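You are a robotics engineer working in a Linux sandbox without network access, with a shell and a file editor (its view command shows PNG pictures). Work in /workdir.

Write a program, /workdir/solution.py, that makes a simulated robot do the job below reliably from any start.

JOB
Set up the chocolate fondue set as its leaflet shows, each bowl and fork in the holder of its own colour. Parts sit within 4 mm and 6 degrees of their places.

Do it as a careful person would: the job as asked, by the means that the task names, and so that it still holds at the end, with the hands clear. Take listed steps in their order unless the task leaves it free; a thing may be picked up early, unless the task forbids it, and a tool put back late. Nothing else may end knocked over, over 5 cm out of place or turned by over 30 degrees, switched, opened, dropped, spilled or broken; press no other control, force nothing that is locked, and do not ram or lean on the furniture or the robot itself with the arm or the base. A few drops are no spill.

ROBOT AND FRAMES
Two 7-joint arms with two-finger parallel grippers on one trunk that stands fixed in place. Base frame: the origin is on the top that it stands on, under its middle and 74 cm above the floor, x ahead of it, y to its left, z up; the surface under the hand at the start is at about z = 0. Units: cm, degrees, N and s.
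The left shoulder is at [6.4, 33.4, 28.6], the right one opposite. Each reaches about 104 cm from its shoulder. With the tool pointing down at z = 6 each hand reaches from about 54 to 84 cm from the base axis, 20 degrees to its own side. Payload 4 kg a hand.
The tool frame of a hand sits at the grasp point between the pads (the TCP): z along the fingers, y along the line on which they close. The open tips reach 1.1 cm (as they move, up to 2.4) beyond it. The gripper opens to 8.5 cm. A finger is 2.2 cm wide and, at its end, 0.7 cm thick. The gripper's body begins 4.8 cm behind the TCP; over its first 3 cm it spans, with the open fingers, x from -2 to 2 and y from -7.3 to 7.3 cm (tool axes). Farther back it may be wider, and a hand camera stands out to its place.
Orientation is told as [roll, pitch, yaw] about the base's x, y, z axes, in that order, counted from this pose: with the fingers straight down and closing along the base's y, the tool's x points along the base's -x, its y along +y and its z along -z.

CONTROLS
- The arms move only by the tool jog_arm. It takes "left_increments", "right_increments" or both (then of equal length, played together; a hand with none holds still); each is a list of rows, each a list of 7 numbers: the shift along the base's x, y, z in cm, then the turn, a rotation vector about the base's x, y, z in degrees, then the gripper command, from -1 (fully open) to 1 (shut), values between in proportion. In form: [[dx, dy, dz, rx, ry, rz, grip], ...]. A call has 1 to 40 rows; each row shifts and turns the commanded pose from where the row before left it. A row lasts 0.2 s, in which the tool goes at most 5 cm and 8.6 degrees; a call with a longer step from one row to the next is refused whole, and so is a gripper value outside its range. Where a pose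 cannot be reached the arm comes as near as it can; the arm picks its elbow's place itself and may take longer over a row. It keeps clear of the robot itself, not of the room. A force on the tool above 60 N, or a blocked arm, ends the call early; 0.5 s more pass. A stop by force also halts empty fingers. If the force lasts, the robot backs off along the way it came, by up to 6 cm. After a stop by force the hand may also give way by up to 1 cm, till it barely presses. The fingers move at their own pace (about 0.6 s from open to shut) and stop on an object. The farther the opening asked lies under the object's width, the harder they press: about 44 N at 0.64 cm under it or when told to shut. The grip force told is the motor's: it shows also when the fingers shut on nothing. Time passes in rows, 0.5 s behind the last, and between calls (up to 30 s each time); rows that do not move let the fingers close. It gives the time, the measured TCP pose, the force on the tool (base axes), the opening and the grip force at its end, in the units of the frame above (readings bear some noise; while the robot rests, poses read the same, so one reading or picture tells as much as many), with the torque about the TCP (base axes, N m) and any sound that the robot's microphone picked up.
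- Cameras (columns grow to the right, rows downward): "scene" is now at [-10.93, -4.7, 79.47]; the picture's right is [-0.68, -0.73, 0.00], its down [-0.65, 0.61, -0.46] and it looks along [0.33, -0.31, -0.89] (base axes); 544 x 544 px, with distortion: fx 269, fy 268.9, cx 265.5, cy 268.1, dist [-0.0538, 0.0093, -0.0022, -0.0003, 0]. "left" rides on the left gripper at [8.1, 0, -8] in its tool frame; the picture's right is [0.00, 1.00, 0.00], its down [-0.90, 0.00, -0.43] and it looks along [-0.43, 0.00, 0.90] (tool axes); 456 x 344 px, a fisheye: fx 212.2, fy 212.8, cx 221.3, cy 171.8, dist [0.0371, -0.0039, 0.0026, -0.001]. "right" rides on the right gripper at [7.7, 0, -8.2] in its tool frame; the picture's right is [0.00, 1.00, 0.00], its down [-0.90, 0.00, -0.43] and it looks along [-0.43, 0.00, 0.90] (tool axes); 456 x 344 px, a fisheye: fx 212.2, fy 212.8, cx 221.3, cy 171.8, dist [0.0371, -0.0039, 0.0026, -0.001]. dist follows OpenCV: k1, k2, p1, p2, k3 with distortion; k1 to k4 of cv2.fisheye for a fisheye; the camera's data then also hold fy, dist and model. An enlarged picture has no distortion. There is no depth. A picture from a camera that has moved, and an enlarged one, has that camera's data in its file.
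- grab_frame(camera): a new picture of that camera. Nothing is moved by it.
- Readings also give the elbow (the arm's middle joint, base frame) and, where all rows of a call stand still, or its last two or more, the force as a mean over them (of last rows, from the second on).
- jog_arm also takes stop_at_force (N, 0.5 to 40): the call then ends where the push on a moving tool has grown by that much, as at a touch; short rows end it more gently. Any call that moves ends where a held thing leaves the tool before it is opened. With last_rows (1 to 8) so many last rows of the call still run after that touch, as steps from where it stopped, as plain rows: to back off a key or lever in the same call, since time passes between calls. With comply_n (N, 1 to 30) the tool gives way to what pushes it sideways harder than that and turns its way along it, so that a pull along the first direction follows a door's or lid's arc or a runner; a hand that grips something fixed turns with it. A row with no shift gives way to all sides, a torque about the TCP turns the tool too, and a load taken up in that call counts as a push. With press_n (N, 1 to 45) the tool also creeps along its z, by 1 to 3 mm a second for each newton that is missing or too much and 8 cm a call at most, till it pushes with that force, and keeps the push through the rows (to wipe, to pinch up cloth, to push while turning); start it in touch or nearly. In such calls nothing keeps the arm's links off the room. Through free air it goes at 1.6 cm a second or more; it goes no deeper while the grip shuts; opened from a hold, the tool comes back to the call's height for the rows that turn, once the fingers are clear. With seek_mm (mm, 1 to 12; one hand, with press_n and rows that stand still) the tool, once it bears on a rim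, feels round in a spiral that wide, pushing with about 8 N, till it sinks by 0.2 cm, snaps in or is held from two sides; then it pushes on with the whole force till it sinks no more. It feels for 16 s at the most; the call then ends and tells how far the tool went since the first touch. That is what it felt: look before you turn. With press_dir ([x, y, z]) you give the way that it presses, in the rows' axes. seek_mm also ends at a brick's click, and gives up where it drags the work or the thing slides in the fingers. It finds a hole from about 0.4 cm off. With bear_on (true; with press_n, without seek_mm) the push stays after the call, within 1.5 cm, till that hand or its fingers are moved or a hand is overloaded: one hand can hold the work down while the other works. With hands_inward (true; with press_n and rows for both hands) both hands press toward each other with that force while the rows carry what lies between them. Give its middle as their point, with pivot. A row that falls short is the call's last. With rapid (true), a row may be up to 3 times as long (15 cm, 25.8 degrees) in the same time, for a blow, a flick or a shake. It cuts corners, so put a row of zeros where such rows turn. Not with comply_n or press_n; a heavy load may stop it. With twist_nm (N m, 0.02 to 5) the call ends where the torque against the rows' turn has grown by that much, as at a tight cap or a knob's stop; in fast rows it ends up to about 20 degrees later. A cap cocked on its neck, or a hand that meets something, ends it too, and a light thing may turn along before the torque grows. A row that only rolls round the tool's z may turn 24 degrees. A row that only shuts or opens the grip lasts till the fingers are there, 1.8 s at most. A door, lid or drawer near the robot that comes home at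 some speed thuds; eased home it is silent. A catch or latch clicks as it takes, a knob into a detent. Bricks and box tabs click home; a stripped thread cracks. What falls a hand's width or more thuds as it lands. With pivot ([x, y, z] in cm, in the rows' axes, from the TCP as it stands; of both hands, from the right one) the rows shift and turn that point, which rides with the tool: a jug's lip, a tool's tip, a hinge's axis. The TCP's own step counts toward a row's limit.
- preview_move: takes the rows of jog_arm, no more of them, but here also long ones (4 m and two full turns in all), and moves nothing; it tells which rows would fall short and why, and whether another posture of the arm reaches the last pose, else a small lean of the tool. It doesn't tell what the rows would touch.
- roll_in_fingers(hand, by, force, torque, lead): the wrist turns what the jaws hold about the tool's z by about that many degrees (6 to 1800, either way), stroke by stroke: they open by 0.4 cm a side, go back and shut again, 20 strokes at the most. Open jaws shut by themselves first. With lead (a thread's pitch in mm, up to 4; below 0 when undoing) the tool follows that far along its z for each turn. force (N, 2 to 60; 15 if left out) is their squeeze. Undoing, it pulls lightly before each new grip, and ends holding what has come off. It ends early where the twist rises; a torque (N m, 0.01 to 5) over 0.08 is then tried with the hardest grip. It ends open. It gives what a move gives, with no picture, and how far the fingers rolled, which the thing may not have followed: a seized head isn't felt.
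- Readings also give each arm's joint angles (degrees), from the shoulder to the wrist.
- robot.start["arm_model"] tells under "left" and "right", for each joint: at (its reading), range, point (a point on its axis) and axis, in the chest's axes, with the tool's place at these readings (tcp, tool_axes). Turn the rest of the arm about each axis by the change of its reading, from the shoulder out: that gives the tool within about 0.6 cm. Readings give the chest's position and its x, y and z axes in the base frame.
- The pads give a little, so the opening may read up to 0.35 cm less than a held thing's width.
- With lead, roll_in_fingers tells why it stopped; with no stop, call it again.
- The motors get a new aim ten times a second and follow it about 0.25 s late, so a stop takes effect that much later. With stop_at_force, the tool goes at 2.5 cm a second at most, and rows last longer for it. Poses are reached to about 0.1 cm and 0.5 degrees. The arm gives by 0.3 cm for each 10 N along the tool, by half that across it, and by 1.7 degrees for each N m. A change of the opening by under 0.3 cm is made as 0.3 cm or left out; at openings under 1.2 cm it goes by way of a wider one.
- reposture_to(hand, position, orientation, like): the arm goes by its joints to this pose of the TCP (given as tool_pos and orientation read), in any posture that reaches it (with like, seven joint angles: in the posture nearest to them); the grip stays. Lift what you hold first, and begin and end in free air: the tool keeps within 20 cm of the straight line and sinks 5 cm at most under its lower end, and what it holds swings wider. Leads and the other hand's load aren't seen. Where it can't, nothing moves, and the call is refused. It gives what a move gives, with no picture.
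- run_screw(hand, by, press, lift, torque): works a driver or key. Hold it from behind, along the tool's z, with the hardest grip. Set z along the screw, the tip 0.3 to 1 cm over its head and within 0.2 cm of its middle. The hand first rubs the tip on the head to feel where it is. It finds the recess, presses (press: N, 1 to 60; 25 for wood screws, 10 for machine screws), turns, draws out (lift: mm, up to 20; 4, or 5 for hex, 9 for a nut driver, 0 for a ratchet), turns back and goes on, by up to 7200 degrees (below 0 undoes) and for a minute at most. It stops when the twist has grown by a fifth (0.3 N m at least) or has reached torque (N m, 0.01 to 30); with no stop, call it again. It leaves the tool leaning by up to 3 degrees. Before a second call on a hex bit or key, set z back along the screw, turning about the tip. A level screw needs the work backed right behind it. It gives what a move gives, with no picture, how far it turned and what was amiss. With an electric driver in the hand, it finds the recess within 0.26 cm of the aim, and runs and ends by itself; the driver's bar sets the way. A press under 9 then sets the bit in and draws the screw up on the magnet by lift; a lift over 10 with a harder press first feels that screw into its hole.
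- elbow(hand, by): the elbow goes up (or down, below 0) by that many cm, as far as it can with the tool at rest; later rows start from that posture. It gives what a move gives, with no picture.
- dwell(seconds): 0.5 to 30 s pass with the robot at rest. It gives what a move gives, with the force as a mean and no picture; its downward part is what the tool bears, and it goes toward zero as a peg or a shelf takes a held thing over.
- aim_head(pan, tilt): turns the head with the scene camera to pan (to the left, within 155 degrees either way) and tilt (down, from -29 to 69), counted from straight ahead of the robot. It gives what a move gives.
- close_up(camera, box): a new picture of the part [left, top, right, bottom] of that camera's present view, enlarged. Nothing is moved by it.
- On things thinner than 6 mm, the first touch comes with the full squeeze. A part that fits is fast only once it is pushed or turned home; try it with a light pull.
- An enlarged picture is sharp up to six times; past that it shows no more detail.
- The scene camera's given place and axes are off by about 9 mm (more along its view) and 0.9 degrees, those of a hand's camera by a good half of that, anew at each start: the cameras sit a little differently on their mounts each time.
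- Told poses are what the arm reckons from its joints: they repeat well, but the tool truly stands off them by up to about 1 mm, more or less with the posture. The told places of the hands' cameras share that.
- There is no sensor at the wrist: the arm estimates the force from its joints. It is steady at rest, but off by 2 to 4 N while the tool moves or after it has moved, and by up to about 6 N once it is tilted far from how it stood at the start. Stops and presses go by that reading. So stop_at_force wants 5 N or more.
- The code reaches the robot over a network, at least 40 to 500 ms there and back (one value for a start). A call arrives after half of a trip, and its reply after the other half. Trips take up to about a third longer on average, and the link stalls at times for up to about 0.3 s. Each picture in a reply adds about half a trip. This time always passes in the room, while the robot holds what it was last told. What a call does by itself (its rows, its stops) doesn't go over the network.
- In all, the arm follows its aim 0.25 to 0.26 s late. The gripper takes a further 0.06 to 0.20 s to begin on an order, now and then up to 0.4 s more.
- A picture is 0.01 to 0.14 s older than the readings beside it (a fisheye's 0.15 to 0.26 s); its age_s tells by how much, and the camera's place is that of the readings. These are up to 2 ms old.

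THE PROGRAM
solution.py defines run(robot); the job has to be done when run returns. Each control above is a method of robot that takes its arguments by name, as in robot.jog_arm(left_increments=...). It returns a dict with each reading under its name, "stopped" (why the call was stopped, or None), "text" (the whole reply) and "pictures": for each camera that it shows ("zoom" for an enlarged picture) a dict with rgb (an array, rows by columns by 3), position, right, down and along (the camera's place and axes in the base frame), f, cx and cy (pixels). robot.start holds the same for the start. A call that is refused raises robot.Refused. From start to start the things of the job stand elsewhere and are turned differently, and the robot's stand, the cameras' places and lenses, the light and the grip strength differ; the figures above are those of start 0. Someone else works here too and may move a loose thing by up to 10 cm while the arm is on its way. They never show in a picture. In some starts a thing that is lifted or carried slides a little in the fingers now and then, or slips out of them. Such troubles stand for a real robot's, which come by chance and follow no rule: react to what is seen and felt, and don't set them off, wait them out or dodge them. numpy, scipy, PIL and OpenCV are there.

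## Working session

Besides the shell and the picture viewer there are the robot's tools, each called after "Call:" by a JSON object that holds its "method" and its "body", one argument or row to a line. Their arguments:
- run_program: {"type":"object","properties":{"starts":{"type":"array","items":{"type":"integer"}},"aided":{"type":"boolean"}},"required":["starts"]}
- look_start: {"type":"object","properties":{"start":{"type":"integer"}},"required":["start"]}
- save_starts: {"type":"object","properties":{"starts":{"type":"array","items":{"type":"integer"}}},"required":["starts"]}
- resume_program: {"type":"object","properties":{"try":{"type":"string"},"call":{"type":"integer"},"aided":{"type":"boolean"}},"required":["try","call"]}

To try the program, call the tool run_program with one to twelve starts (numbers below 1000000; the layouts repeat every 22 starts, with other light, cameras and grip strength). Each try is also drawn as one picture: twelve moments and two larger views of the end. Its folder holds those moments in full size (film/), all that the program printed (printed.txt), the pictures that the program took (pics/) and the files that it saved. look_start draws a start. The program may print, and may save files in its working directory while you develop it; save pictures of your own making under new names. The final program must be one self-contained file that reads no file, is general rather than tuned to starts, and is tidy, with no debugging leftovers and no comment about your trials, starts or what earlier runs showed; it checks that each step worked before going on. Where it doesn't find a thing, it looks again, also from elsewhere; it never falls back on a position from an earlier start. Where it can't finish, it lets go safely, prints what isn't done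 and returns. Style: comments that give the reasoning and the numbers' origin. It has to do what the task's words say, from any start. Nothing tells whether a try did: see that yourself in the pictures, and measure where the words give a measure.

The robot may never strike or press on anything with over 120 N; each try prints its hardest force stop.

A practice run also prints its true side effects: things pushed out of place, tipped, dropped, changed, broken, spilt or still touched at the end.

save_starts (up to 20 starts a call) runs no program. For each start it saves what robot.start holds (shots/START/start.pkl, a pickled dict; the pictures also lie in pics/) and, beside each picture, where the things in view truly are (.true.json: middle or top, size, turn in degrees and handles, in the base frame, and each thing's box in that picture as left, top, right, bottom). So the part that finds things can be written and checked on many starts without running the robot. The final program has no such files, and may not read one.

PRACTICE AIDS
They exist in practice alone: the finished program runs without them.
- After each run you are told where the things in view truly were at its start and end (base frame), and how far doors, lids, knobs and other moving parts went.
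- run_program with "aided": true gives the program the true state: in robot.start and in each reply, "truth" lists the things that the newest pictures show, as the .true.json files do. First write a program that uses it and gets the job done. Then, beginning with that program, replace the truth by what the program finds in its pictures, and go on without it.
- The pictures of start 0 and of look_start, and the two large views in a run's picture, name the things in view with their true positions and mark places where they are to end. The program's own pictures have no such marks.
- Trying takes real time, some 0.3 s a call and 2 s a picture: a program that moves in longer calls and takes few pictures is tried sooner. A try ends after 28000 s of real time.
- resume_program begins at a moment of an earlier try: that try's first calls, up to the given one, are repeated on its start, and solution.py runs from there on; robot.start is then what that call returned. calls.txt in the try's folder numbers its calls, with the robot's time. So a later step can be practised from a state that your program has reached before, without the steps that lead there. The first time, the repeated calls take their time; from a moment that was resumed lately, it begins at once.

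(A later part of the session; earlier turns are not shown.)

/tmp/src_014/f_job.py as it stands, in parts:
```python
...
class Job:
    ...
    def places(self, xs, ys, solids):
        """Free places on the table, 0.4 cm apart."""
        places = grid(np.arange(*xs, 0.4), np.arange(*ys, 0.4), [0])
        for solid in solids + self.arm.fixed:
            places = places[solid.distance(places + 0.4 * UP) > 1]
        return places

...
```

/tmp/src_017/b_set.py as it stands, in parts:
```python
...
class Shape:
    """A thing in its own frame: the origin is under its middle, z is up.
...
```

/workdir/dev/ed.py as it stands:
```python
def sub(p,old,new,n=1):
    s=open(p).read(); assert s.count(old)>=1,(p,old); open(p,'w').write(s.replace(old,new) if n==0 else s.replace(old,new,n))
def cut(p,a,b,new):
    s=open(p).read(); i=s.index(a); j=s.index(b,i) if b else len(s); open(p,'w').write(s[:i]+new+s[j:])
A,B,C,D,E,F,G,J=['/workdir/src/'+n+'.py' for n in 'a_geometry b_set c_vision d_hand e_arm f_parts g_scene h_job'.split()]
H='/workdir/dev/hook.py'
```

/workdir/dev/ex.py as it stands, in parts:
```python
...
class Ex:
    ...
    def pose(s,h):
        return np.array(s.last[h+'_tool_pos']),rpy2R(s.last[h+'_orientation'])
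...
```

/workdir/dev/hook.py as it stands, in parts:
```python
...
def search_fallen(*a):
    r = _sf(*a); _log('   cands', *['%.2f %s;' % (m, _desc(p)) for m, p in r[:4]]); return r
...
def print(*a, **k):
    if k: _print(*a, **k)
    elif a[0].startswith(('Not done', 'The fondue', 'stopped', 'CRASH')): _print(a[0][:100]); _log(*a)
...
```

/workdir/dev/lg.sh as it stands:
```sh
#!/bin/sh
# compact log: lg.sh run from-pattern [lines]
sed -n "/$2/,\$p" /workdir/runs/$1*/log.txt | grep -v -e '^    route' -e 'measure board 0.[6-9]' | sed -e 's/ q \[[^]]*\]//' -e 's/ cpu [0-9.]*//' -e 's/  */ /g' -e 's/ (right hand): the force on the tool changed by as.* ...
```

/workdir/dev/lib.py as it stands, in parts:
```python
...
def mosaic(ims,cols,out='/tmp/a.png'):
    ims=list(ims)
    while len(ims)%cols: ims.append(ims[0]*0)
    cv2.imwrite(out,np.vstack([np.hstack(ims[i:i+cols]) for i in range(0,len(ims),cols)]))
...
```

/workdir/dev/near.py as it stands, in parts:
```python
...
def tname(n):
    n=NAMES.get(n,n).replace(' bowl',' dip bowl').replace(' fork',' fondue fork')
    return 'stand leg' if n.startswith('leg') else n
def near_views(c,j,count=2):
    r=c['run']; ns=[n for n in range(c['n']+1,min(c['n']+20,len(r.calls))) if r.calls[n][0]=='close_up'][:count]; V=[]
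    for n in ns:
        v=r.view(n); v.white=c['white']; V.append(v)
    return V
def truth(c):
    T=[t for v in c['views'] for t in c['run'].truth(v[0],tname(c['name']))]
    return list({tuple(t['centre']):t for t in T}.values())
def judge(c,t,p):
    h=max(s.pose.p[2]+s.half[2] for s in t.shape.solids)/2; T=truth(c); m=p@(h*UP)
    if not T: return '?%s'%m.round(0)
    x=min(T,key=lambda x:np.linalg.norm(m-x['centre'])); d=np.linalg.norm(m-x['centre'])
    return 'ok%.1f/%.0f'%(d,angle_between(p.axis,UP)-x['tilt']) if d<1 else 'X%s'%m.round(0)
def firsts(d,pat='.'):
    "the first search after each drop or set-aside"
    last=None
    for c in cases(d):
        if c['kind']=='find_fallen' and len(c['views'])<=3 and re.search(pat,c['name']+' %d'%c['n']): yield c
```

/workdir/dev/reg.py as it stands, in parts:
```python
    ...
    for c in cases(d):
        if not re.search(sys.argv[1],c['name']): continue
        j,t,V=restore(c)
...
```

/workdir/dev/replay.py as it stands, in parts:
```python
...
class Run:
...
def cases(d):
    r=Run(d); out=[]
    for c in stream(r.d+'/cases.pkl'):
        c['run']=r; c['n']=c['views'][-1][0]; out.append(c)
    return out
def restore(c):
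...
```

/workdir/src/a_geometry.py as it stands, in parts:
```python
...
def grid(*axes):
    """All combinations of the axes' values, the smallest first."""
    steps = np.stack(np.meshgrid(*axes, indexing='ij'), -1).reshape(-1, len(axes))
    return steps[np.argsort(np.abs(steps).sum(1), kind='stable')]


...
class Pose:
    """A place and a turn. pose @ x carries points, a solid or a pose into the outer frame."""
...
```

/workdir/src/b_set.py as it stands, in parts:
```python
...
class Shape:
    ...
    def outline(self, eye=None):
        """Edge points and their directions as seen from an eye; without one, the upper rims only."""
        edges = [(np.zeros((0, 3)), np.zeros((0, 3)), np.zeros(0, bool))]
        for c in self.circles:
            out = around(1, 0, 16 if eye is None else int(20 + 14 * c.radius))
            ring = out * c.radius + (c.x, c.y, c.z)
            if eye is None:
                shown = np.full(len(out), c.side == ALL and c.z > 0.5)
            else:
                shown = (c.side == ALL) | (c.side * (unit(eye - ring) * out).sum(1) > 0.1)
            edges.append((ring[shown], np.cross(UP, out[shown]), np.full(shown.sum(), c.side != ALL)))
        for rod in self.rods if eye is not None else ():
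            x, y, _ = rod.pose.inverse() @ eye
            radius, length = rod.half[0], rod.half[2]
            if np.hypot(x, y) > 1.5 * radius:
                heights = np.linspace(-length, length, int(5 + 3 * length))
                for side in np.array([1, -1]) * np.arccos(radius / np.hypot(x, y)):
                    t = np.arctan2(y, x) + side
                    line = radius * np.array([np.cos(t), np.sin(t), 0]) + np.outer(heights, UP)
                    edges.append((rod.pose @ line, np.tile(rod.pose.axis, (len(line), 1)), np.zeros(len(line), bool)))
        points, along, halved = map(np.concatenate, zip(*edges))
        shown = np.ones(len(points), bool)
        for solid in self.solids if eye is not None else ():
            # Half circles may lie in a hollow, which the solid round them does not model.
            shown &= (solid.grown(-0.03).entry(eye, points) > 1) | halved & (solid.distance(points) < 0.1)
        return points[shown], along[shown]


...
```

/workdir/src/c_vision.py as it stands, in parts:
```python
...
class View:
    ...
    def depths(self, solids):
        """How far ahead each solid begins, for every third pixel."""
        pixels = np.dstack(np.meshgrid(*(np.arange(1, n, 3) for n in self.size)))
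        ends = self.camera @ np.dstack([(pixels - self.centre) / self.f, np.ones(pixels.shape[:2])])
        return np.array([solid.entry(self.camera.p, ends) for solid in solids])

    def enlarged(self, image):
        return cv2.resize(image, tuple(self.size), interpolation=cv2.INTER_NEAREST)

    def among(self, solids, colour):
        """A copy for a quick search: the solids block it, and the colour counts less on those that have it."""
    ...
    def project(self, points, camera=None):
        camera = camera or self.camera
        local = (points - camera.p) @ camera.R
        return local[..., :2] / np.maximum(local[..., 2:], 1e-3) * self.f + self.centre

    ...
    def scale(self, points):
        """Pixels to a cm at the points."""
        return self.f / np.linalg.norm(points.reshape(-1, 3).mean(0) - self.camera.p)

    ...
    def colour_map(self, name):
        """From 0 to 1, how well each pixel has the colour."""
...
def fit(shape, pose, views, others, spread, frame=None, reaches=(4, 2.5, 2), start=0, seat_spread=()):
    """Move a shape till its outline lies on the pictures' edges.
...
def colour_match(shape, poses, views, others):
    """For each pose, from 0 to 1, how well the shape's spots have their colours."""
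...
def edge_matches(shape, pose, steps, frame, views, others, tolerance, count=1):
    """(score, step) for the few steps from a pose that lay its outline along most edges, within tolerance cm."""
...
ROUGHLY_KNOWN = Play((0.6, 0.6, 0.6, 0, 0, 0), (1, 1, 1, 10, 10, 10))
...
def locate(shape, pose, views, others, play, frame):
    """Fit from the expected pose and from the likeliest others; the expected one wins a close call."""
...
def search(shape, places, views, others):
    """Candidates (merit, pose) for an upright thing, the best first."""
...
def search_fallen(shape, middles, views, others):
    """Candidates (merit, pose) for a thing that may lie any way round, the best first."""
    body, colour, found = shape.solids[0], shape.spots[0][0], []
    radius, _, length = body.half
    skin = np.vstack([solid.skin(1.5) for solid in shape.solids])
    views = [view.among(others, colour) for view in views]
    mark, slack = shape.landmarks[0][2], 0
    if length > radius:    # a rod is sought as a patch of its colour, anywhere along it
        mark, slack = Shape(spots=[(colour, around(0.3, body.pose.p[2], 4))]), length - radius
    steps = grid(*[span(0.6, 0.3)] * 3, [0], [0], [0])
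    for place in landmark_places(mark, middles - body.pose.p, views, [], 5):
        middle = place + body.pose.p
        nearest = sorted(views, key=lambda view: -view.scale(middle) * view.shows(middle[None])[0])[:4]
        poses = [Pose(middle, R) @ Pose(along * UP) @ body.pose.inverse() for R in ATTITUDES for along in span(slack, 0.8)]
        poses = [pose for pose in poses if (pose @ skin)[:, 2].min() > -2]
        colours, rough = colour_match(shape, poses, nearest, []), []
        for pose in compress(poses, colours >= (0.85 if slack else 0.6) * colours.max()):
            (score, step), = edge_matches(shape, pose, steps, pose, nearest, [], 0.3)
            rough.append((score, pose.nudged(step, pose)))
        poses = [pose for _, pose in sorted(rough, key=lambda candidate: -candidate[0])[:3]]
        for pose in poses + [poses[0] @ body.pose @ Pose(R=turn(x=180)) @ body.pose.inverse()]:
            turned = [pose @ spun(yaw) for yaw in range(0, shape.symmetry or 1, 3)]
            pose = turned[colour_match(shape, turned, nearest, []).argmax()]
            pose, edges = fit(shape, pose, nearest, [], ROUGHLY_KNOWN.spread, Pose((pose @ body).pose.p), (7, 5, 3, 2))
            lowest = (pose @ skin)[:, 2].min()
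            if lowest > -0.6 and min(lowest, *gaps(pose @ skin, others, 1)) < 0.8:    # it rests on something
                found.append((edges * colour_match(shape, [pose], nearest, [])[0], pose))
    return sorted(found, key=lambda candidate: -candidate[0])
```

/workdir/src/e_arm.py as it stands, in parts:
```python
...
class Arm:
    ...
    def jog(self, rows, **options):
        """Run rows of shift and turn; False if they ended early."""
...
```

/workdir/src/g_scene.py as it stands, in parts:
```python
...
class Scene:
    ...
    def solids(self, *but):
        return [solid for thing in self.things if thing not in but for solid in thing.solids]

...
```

View /tmp/a.png

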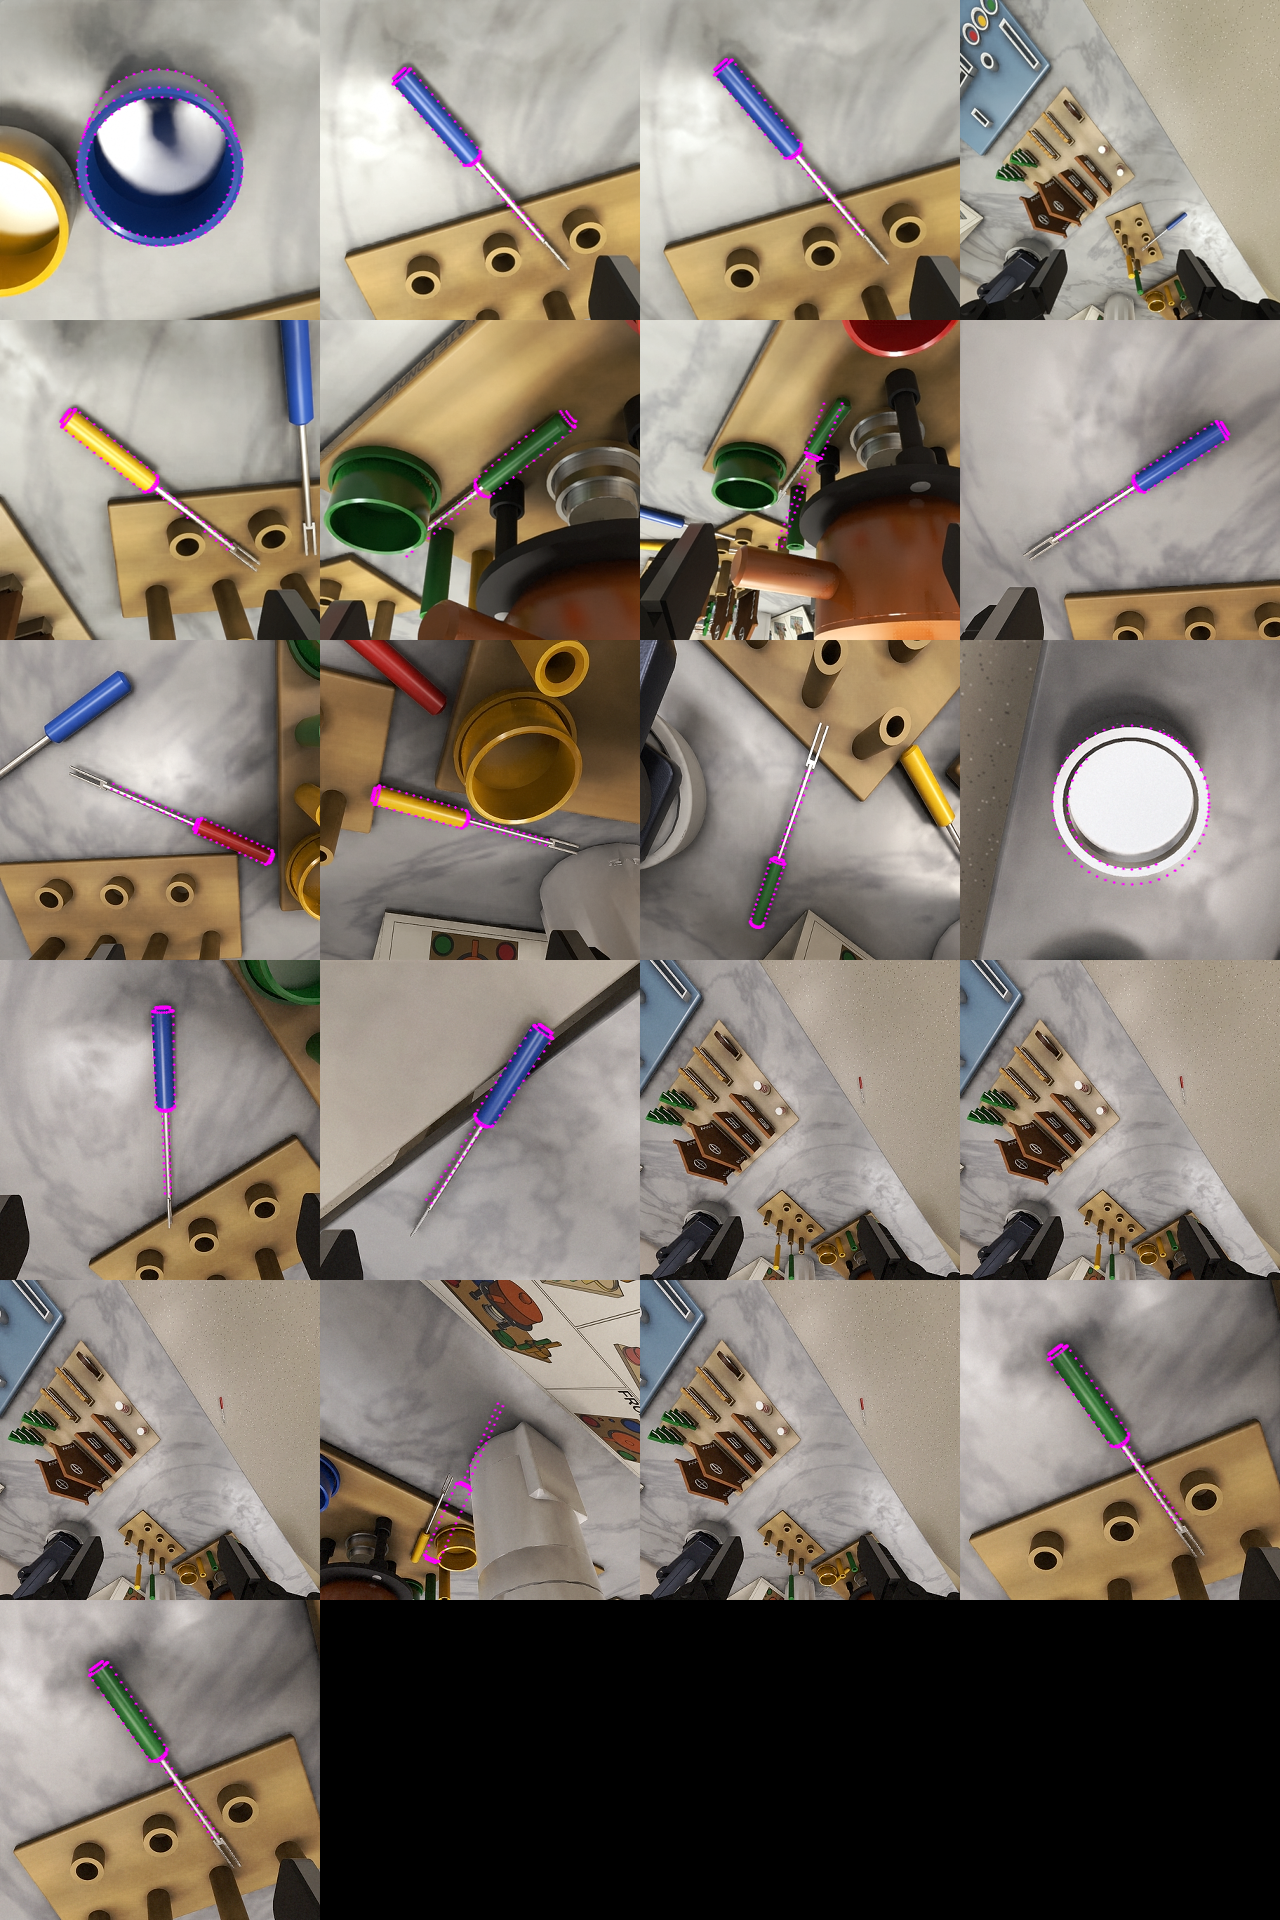

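```bash
cd /workdir; python3 dev/reg.py 'fork|leg' 017_start7 017_start11 017_start12; python3 - <<'E'
import sys; sys.path.insert(0,'dev')
from ed import *
sub(B,"int(5 + 3 * length))","int(3 + 8 * length))")
sub(C,'''            pose, edges = fit(shape, pose, nearest, [], ROUGHLY_KNOWN.spread, Pose((pose @ body).pose.p), (7, 5, 3, 2))
''','''            pose, edges = fit(shape, pose, nearest, [], ROUGHLY_KNOWN.spread, Pose((pose @ body).pose.p), reaches)
''')
sub(C,'''        poses = [Pose(middle, R) @ Pose(along''','''        # The attitudes lie 18 degrees apart, so a rod's ends may at first be 0.8 cm off.
        reaches = [max(3, cm * min(25, nearest[0].scale(middle))) for cm in (0.8, 0.5, 0.3)] + [2.5, 2]
        poses = [Pose(middle, R) @ Pose(along''')
E
echo; python3 dev/reg.py 'fork|leg' 017_start7 017_start11 017_start12
cat > /tmp/nv.py <<'E'
import sys;sys.path.insert(0,'/workdir/dev')
from near import *
def uniq(F):
    U=[]
    for m,p in F:
        if all(np.linalg.norm(p.p-q.p)>3 for _,q in U): U.append((m,p))
    return U
for d in sys.argv[2:]:
    for c in firsts(d,sys.argv[1]):
        if any(x['centre'][2]<-9 for x in truth(c)): continue
        j,t,V=restore(c); O=j.solids(t); places=grid(*(np.arange(*e,0.5) for e in c['args'][0]),np.arange(0.6,18,0.8))
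        F=uniq(search_fallen(t.shape,places,V,O))
        if not F: print(d,c['n'],c['name'],'nothing'); continue
        t.pose=F[0][1]; N=near_views(c,j)
        G=uniq(search_fallen(t.shape,places[np.linalg.norm(places-t.middle,axis=1)<4],N,O))
        p,sh=locate(t.shape,(G or F)[0][1],N,O,ROUGHLY_KNOWN,Pose(t.middle))
        print(d[9:],c['n'],c['name'],'FAR',*['%.2f %s'%(m,judge(c,t,q)) for m,q in F[:2]],'NEAR',*['%.2f %s'%(m,judge(c,t,q)) for m,q in G[:2]],'LOC %.2f'%sh,judge(c,t,p),flush=True)
E
(python3 /tmp/nv.py fork 018_start7 018_start8 > /tmp/f1 & python3 /tmp/nv.py fork 018_start12 017_start10 017_start11 >/tmp/f2; wait); cat /tmp/f1 /tmp/f2 | sed 's/  */ /g'
```

```text
7 318 blue fork FAR 0.72 ?[ 33. -19. 1.] 0.43 ?[ 42. -18. 0.] NEAR 0.72 ?[ 33. -18. 1.] 0.30 ?[ 42. -18. 0.] LOC 0.71 ?[ 33. -18. 1.]
7 505 blue fork FAR 0.69 ?[ 33. -19. 1.] 0.43 ?[ 42. -18. 1.] NEAR 0.70 ?[ 33. -18. 1.] 0.57 ?[ 42. -18. 0.] LOC 0.69 ?[ 33. -18. 1.]
7 907 yellow fork FAR 0.48 ok0.1/0 0.32 X[ 33. -11. 4.] NEAR 0.46 ok0.1/1 0.37 X[41. -7. 0.] LOC 0.64 ok0.1/1
7 1189 green fork FAR 0.55 X[ 30. -41. 4.] 0.54 ok0.1/-1 NEAR 0.55 ok0.3/4 0.45 X[ 30. -50. 2.] LOC 0.58 ok0.3/4
7 1286 green fork FAR 0.62 X[ 30. -41. 5.] 0.49 X[ 31. -44. 7.] NEAR 0.59 ok0.1/0 0.52 X[ 30. -50. 1.] LOC 0.61 ok0.1/-0
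8 299 blue fork FAR 0.68 ?[28. -2. 0.] 0.48 ?[ 31. -11. 0.] NEAR 0.71 ?[28. -2. 0.] 0.55 ?[ 31. -11. 0.] LOC 0.71 ?[28. -2. 0.]
8 594 red fork FAR 0.65 ok0.3/-2 0.54 X[ 17. -19. 1.] NEAR 0.61 X[ 17. -19. 0.] 0.61 ok0.1/0 LOC 0.62 X[ 17. -19. 0.]
8 799 yellow fork FAR 0.57 ok0.1/-0 0.42 X[ 13. -13. 1.] NEAR 0.64 ok0.1/2 0.41 X[ 13. -13. 0.] LOC 0.67 ok0.1/1
8 1016 green fork FAR 0.75 ok0.0/0 0.47 X[ -6. -14. 1.] NEAR 0.65 ok0.1/1 0.46 X[ -6. -14. 1.] LOC 0.60 ok0.1/0
12 326 blue fork FAR 0.69 ?[ 28. -20. 1.] 0.56 ?[ 28. -20. 2.] NEAR 0.62 ?[ 28. -20. 1.] 0.47 ?[ 35. -25. 1.] LOC 0.59 ?[ 28. -20. 1.]
12 385 blue fork FAR 0.67 ?[ 30. -80. 1.] 0.43 ?[ 24. -83. 6.] NEAR 0.64 ?[ 30. -80. 1.] 0.53 ?[ 21. -83. 1.] LOC 0.63 ?[ 30. -80. 1.]
12 863 yellow fork FAR 0.13 X[ 0. -45. 5.] 0.07 X[ 13. -20. 17.] NEAR 0.03 X[ -1. -40. 8.] 0.03 X[ 0. -42. 7.] LOC 0.08 X[ -1. -40. 8.]
12 1028 yellow fork FAR 0.20 X[ -5. -27. 7.] 0.18 X[ -9. -42. 10.] NEAR 0.22 X[ 1. -26. 5.] 0.10 X[ -1. -23. 9.] LOC 0.38 X[ 1. -26. 5.]
12 1087 green fork FAR 0.64 ok0.3/-2 0.33 X[ 31. -18. 2.] NEAR 0.61 ok0.1/0 0.49 X[ 31. -17. 1.] LOC 0.63 ok0.1/-0
12 1202 green fork FAR 0.56 ok0.1/-1 0.49 X[ 23. -18. 3.] NEAR 0.59 ok0.1/-1 0.56 X[ 31. -17. 1.] LOC 0.67 ok0.1/-0
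10 369 green fork FAR 0.69 ok0.2/0 0.46 X[ 31. -26. 0.] NEAR 0.66 ok0.1/1 0.59 X[ 31. -26. 0.] LOC 0.66 ok0.1/1
10 387 green fork FAR 0.64 ok0.2/1 0.47 X[ 31. -26. 1.] NEAR 0.61 ok0.3/-1 0.55 X[ 31. -26. 1.] LOC 0.61 ok0.3/-1
10 405 green fork FAR 0.64 ok0.2/1 0.39 X[ 31. -27. 1.] NEAR 0.71 ok0.2/0 0.59 X[ 31. -26. 0.] LOC 0.70 ok0.2/0
10 457 green fork FAR 0.64 ok0.2/1 0.49 X[ 31. -26. 0.] NEAR 0.53 ok0.4/2 0.25 X[ 30. -27. 1.] LOC 0.58 ok0.2/0
10 509 green fork FAR 0.63 ok0.2/1 0.47 X[ 31. -26. 1.] NEAR 0.65 ok0.2/1 0.61 X[ 31. -26. 0.] LOC 0.66 ok0.2/1
10 527 green fork FAR 0.65 ok0.3/1 0.48 X[ 31. -27. 1.] NEAR 0.63 ok0.2/0 0.60 X[ 31. -26. 0.] LOC 0.68 ok0.2/1
10 545 green fork FAR 0.65 ok0.2/1 0.50 X[ 31. -26. 1.] NEAR 0.64 ok0.2/0 0.60 X[ 31. -26. 0.] LOC 0.63 ok0.2/1
11 330 red fork FAR 0.73 ok0.1/1 0.53 X[ 39. -31. 2.] NEAR 0.76 ok0.1/1 0.64 X[ 39. -31. 2.] LOC 0.75 ok0.1/1Traceback (most recent call last):
  File "/workdir/dev/reg.py", line 21, in <module>
    p0=t.pose; play=Play(*c['args'][0]); s=j.measure(t,V,play); k='seat' if play.search[3]==4 and play.search[0]==0.3 else 'look%d'%len(V)
                                           ~~~~~~~~~^^^^^^^^^^
  File "sol", line 1203, in measure
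  File "sol", line 948, in middle
IndexError: list index out of range
Traceback (most recent call last):
  File "/workdir/dev/reg.py", line 21, in <module>
    p0=t.pose; play=Play(*c['args'][0]); s=j.measure(t,V,play); k='seat' if play.search[3]==4 and play.search[0]==0.3 else 'look%d'%len(V)
                                           ~~~~~~~~~^^^^^^^^^^
  File "sol", line 1205, in measure
  File "sol", line 950, in middle
IndexError: list index out of range
```

```bash
cd /workdir; sed -i "s/        if not re.search(sys.argv\[1\],c\['name'\]): continue/        if not re.search(sys.argv[1],c['name']) or c['kind'].startswith('find'): continue/; s/k='seat' if play.search\[3\]==4 and play.search\[0\]==0.3/k='seat' if play.search[0]==0.75/" dev/reg.py
cat > /tmp/dir.py <<'E'
import sys;sys.path.insert(0,'/workdir/dev')
from near import *
import pickle
out=[]
def uniq(F):
    U=[]
    for m,p in F:
        if all(np.linalg.norm(p.p-q.p)>3 for _,q in U): U.append((m,p))
    return U
for d in sys.argv[2:]:
    for c in firsts(d,sys.argv[1]):
        if any(x['centre'][2]<-9 for x in truth(c)): continue
        j,t,V=restore(c); O=j.solids(t); places=grid(*(np.arange(*e,0.5) for e in c['args'][0]),np.arange(0.6,18,0.8))
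        F=uniq(search_fallen(t.shape,places,V,O))
        if not F or F[0][0]<.3: continue
        t.pose=F[0][1]; N=near_views(c,j)
        G=uniq(search_fallen(t.shape,places[np.linalg.norm(places-t.middle,axis=1)<4],N,O))
        def sc(p,W):
            return '/'.join('%.2f'%edge_matches(s,p,np.zeros((1,6)),p,W,O,tol)[0][0] for s,tol in ((t.shape,.12),(t.shape,.25),(Shape(t.shape.solids,rods=t.shape.rods[1:]),.2)))
        print(d[9:],c['n'],'FAR',*['%.2f %s %s'%(m,sc(q,V),judge(c,t,q)[0]) for m,q in F[:2]],'NEAR',*['%.2f %s %s'%(m,sc(q,N),judge(c,t,q)[0]) for m,q in G[:2]],flush=True)
E
(python3 /tmp/dir.py fork 018_start7 018_start8 > /tmp/f1 & python3 /tmp/dir.py 'fork (326|385|1087|1202|369|509|330)' 018_start12 017_start10 017_start11 >/tmp/f2; wait); cat /tmp/f1 /tmp/f2 | sed 's/  */ /g';  python3 dev/reg.py 'fork|leg' 017_start7 017_start11 017_start12
```

```text
7 318 FAR 0.72 0.46/0.46/0.63 ? 0.43 0.24/0.24/-0.10 ? NEAR 0.72 0.41/0.34/0.48 ? 0.30 0.23/0.19/0.00 ?
7 505 FAR 0.69 0.44/0.44/0.60 ? 0.43 0.24/0.24/-0.11 ? NEAR 0.70 0.42/0.35/0.49 ? 0.57 0.30/0.23/-0.01 ?
7 907 FAR 0.48 0.47/0.47/0.62 o 0.32 0.30/0.30/0.12 X NEAR 0.46 0.45/0.37/0.48 o 0.37 0.32/0.25/-0.02 X
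7 1189 FAR 0.55 0.38/0.38/0.49 X 0.54 0.41/0.41/0.64 o NEAR 0.55 0.35/0.26/0.54 o 0.45 0.23/0.14/0.01 X
7 1286 FAR 0.62 0.41/0.41/0.58 X 0.49 0.47/0.46/0.56 X NEAR 0.59 0.33/0.28/0.50 o 0.52 0.22/0.18/0.00 X
8 299 FAR 0.68 0.48/0.48/0.55 ? 0.48 0.33/0.33/0.08 ? NEAR 0.71 0.47/0.37/0.56 ? 0.55 0.32/0.23/0.00 ?
8 594 FAR 0.65 0.43/0.43/0.63 o 0.54 0.32/0.32/-0.05 X NEAR 0.61 0.28/0.21/-0.01 X 0.61 0.38/0.32/0.52 o
8 799 FAR 0.57 0.49/0.49/0.54 o 0.42 0.40/0.40/-0.02 X NEAR 0.64 0.44/0.36/0.45 o 0.41 0.31/0.26/0.00 X
8 1016 FAR 0.75 0.46/0.46/0.49 o 0.47 0.29/0.29/-0.07 X NEAR 0.65 0.36/0.29/0.48 o 0.46 0.27/0.19/-0.02 X
12 326 FAR 0.69 0.43/0.43/0.48 ? 0.56 0.38/0.38/0.37 ? NEAR 0.62 0.41/0.36/0.56 ? 0.47 0.26/0.21/-0.01 ?
12 385 FAR 0.67 0.48/0.48/0.67 ? 0.43 0.31/0.31/0.30 ? NEAR 0.64 0.40/0.34/0.50 ? 0.53 0.27/0.20/-0.01 ?
12 1087 FAR 0.64 0.48/0.48/0.60 o 0.33 0.24/0.24/-0.01 X NEAR 0.61 0.38/0.32/0.47 o 0.49 0.27/0.20/-0.02 X
12 1202 FAR 0.56 0.45/0.45/0.58 o 0.49 0.33/0.33/0.29 X NEAR 0.59 0.40/0.33/0.49 o 0.56 0.26/0.19/-0.03 X
10 369 FAR 0.69 0.44/0.44/0.68 o 0.46 0.33/0.33/0.40 X NEAR 0.66 0.37/0.30/0.45 o 0.59 0.27/0.20/0.04 X
10 509 FAR 0.63 0.39/0.39/0.53 o 0.47 0.30/0.30/0.26 X NEAR 0.65 0.37/0.30/0.46 o 0.61 0.27/0.19/0.04 X
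11 330 FAR 0.73 0.47/0.47/0.63 o 0.53 0.32/0.32/-0.00 X NEAR 0.76 0.45/0.38/0.55 o 0.64 0.35/0.24/-0.02 X
fork hand      n 14 share min 0.73 med 0.88 | err med 0.10 max 0.30 | moved med 0.03 max 0.08 | turned max 0.2
fork look1     n 26 share min 0.70 med 0.90 | err med 0.08 max 0.12 | moved med 0.09 max 0.97 | turned max 3.6
fork look2     n 14 share min 0.71 med 0.90 | err med 0.09 max 0.12 | moved med 0.03 max 0.09 | turned max 0.4
fork seat      n 24 share min 0.74 med 0.83 | err med 0.11 max 0.21 | moved med 0.12 max 0.24 | turned max 4.2
leg hand       n 10 share min 0.96 med 1.00 | err med 0.11 max 0.18 | moved med 0.16 max 0.19 | turned max 2.0
leg look1      n 18 share min 0.91 med 0.98 | err med 0.11 max 0.15 | moved med 0.08 max 0.11 | turned max 0.3
leg look2      n  9 share min 0.94 med 0.97 | err med 0.08 max 0.13 | moved med 0.04 max 0.09 | turned max 0.9
leg seat       n  9 share min 0.95 med 1.00 | err med 0.11 max 0.13 | moved med 0.07 max 0.13 | turned max 0.6
```

```bash
cd /workdir; python3 - <<'E'
import sys; sys.path.insert(0,'dev')
from ed import *
sub(C,'''                found.append((edges * colour_match(shape, [pose], nearest, [])[0], pose))
''','''                # The run of the edges tells a fork's shaft from a vein in the table top.
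                (run, _), = edge_matches(shape, pose, steps[:1], pose, nearest, [], 0.25)
                found.append((edges * run * colour_match(shape, [pose], nearest, [])[0], pose))
''')
E
cat > /tmp/yv.py <<'E'
import sys;sys.path.insert(0,'/workdir/dev')
from near import *
C=[c for c in cases('018_start12') if c['kind']=='find_fallen' and c['name']=='yellow fork']
c=C[1]; j,t,V=restore(c); print(c['n'],len(V)); ims=[]; P=np.array([16.5,-37,2.2])
for v in V[:8]:
    w=v.among(j.solids(t),'yellow'); u=v.project(P).astype(int); u=np.clip(u,70,v.size-70)
    crop=lambda a: cv2.resize(a[u[1]-70:u[1]+70,u[0]-70:u[0]+70],(200,200))
    g=lambda m: cv2.cvtColor((m*255).astype(np.uint8),cv2.COLOR_GRAY2BGR)
    ims.append(np.vstack([crop((255*v.rgb[...,::-1]**.8).astype(np.uint8)),crop(g(v.colour_map('yellow'))),crop(g(w.maps['yellow']))]))
mosaic(ims,8)
E
python3 /tmp/yv.py; for s in 7 12; do J=1 dev/lg.sh 018_start$s '== red fork' 40 | grep -B2 -A1 DROP | head -4; done
```

```text
886 8
 #632 jog 1 rows t=1204 [26.28 -8.43 15.47] F [1.1, 0.5, 0.8] w 1.15 
 #633 jog 9 rows t=1207 [26.24 -8.36 23.45] F [1.3, 1.2, 0.5] w 1.15 
 DROP
 #634 jog 19 rows t=1212 [ 36.67 -24.97 31.47] F [1.5, 0.6, -0.1] w 0.0 FORCED the held thing left the tool heard: thud, thud, thud, thud
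 #597 jog 1 rows t=1182 [14.6 -9.76 15.29] F [-1.8, -0.6, -1.8] w 1.16 
 #598 jog 9 rows t=1185 [14.57 -9.77 23.34] F [-0.9, 1.2, -1.7] w 1.16 
 DROP
 #599 jog 23 rows t=1191 [ 31.25 -25.72 31.29] F [-1.8, 1.2, -1.8] w 0.0 FORCED the held thing left the tool heard: thud, thud, thud, thud
```

View /tmp/a.png

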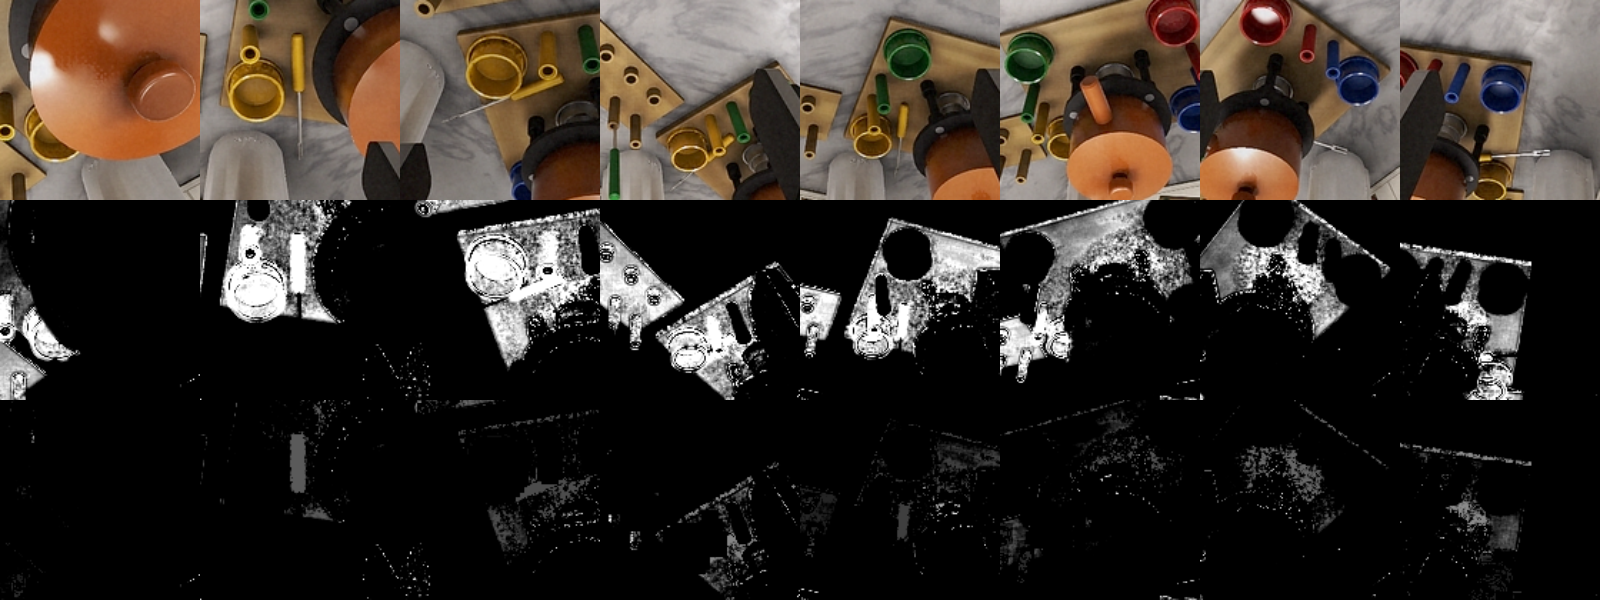

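```bash
cd /workdir; cat > /tmp/dh.py <<'E'
import sys;sys.path.insert(0,'/workdir/dev')
from near import *
for d in sys.argv[1:]:
    r=Run(d); name=None
    for l in open(r.d+'/log.txt'):
        if l.startswith('=='): name=l[3:].split(' #')[0]
        m=re.search(r'#(\d+) jog.*?\[(.*?)\].*left the tool',l)
        if m and 'fork' in name:
            n=int(m[1]); p=np.array(m[2].split(),float); T=[t for k in range(n+1,min(n+60,len(r.calls))) for t in r.truth(k,tname(name))]
            print(d[:3]+d[9:],name[:3],'F' if 'FORCED' in l else 'NAT','at',p[:2].round(),'foot %.0f'%(p[2]-14),T and (T[0]['centre'],'went %.0f'%np.linalg.norm(p[:2]-T[0]['centre'][:2])))
E
python3 /tmp/dh.py 011_start1 014_start6 015_start2 015_start7 017_start10 017_start11 018_start7 018_start8 018_start12 2>&1 | sed 's/  */ /g'
cat > /tmp/yw.py <<'E'
import sys;sys.path.insert(0,'/workdir/dev')
from near import *
for d in sys.argv[1:]:
    Y=[];W=[]
    for c in [c for c in cases(d) if c['kind']=='measure' and c['name']=='board'][-6:]:
        j,t,V=restore(c); v=V[-1]; S=j.solids(); D=v.depths(S); lab=v.enlarged(np.where(np.isinf(D.min(0)),255,D.argmin(0)).astype(np.uint8)); lab[~np.isinf(v.free_depth)]=255
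        hsv=cv2.cvtColor(v.rgb/v.white,cv2.COLOR_RGB2HSV); er=lambda m: cv2.erode(m.astype(np.uint8),np.ones((5,5)))>0
        W.append(hsv[er(lab==0)]); f=[p for p in j.parts if p.name=='yellow fork'][0]; k=[i for i,s in enumerate(S) if np.allclose(s.pose.p,f.middle)][0]
        Y.append(hsv[er(lab==k)|er(lab==8)])
    print(d[9:],*['%s h%s s%s v%s'%(n,*[np.percentile(np.vstack(x)[:,i],[10,50,90]).round(2 if i else 0) for i in range(3)]) for n,x in (('Y',Y),('W',W))])
E
python3 /tmp/yw.py 017_start7 017_start8 017_start9 017_start10 017_start11 017_start12| sed 's/  */ /g'
```

```text
0111 red NAT at [ 36. -15.] foot 10 []
0146 blu NAT at [ 21. -22.] foot 22 []
0152 blu F at [ 28. -50.] foot 11 []
0152 red F at [ 33. -30.] foot 11 ([33.5, -15.5, 0.6], 'went 15')
0152 yel F at [ 24. -29.] foot 11 ([17.1, -23.3, -73.4], 'went 9')
0152 gre F at [ 29. -36.] foot 12 ([33.0, -31.4, 0.6], 'went 6')
0157 blu F at [ 23. -58.] foot 12 []
0157 red F at [ 35. -20.] foot 10 ([39.8, -16.1, 0.6], 'went 6')
0157 yel F at [ 31. -26.] foot 11 ([-3.6, 3.5, -73.4], 'went 45')
0157 gre F at [ 27. -23.] foot 11 ([30.4, -22.9, 0.9], 'went 3')
01710 gre NAT at [ 18. -19.] foot 11 ([21.5, -24.1, 0.8], 'went 6')
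01711 red NAT at [ 28. -23.] foot 17 ([32.8, -24.2, 1.3], 'went 5')
0187 blu F at [ 30. -18.] foot 10 []
0187 red F at [ 37. -25.] foot 17 ([-1.4, -5.2, -73.4], 'went 43')
0187 yel F at [ 30. -18.] foot 10 ([32.8, -11.4, 1.0], 'went 7')
0187 gre F at [ 27. -36.] foot 11 ([29.0, -40.3, 2.2], 'went 5')
0188 blu F at [ 21. -18.] foot 21 []
0188 red F at [ 29. -13.] foot 17 ([22.1, -10.7, 0.6], 'went 7')
0188 yel F at [ 22. -15.] foot 11 ([11.1, -21.9, 0.9], 'went 13')
0188 gre F at [18. -9.] foot 10 ([3.3, -11.0, 0.8], 'went 14')
01812 blu F at [ 32. -22.] foot 10 []
01812 red F at [ 31. -26.] foot 17 ([72.4, -13.8, -73.4], 'went 43')
01812 yel F at [ 23. -30.] foot 12 ([16.5, -37.0, 2.2], 'went 10')
01812 gre F at [ 23. -24.] foot 11 ([22.3, -18.9, 1.0], 'went 5')
7 Y h[35. 37. 41.] s[0.67 0.9 0.97] v[0.39 0.66 0.9 ] W h[31. 34. 38.] s[0.39 0.47 0.53] v[0.49 0.8 1. ]
8 Y h[35. 36. 41.] s[0.75 0.91 1. ] v[0.44 0.64 0.97] W h[31. 33. 37.] s[0.39 0.46 0.56] v[0.43 0.76 1.01]
9 Y h[35. 37. 41.] s[0.71 0.91 1. ] v[0.41 0.7 1.05] W h[30. 32. 36.] s[0.45 0.5 0.57] v[0.47 0.76 0.99]
10 Y h[35. 37. 42.] s[0.77 0.91 1. ] v[0.43 0.77 0.99] W h[31. 34. 39.] s[0.44 0.5 0.6 ] v[0.4 0.72 1.01]
11 Y h[34. 36. 40.] s[0.76 0.91 0.97] v[0.28 0.83 1.04] W h[31. 33. 37.] s[0.39 0.46 0.57] v[0.55 0.83 0.99]
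12 Y h[33. 36. 39.] s[0.79 0.91 1. ] v[0.36 0.6 0.84] W h[30. 33. 37.] s[0.4 0.49 0.56] v[0.44 0.72 0.96]
```

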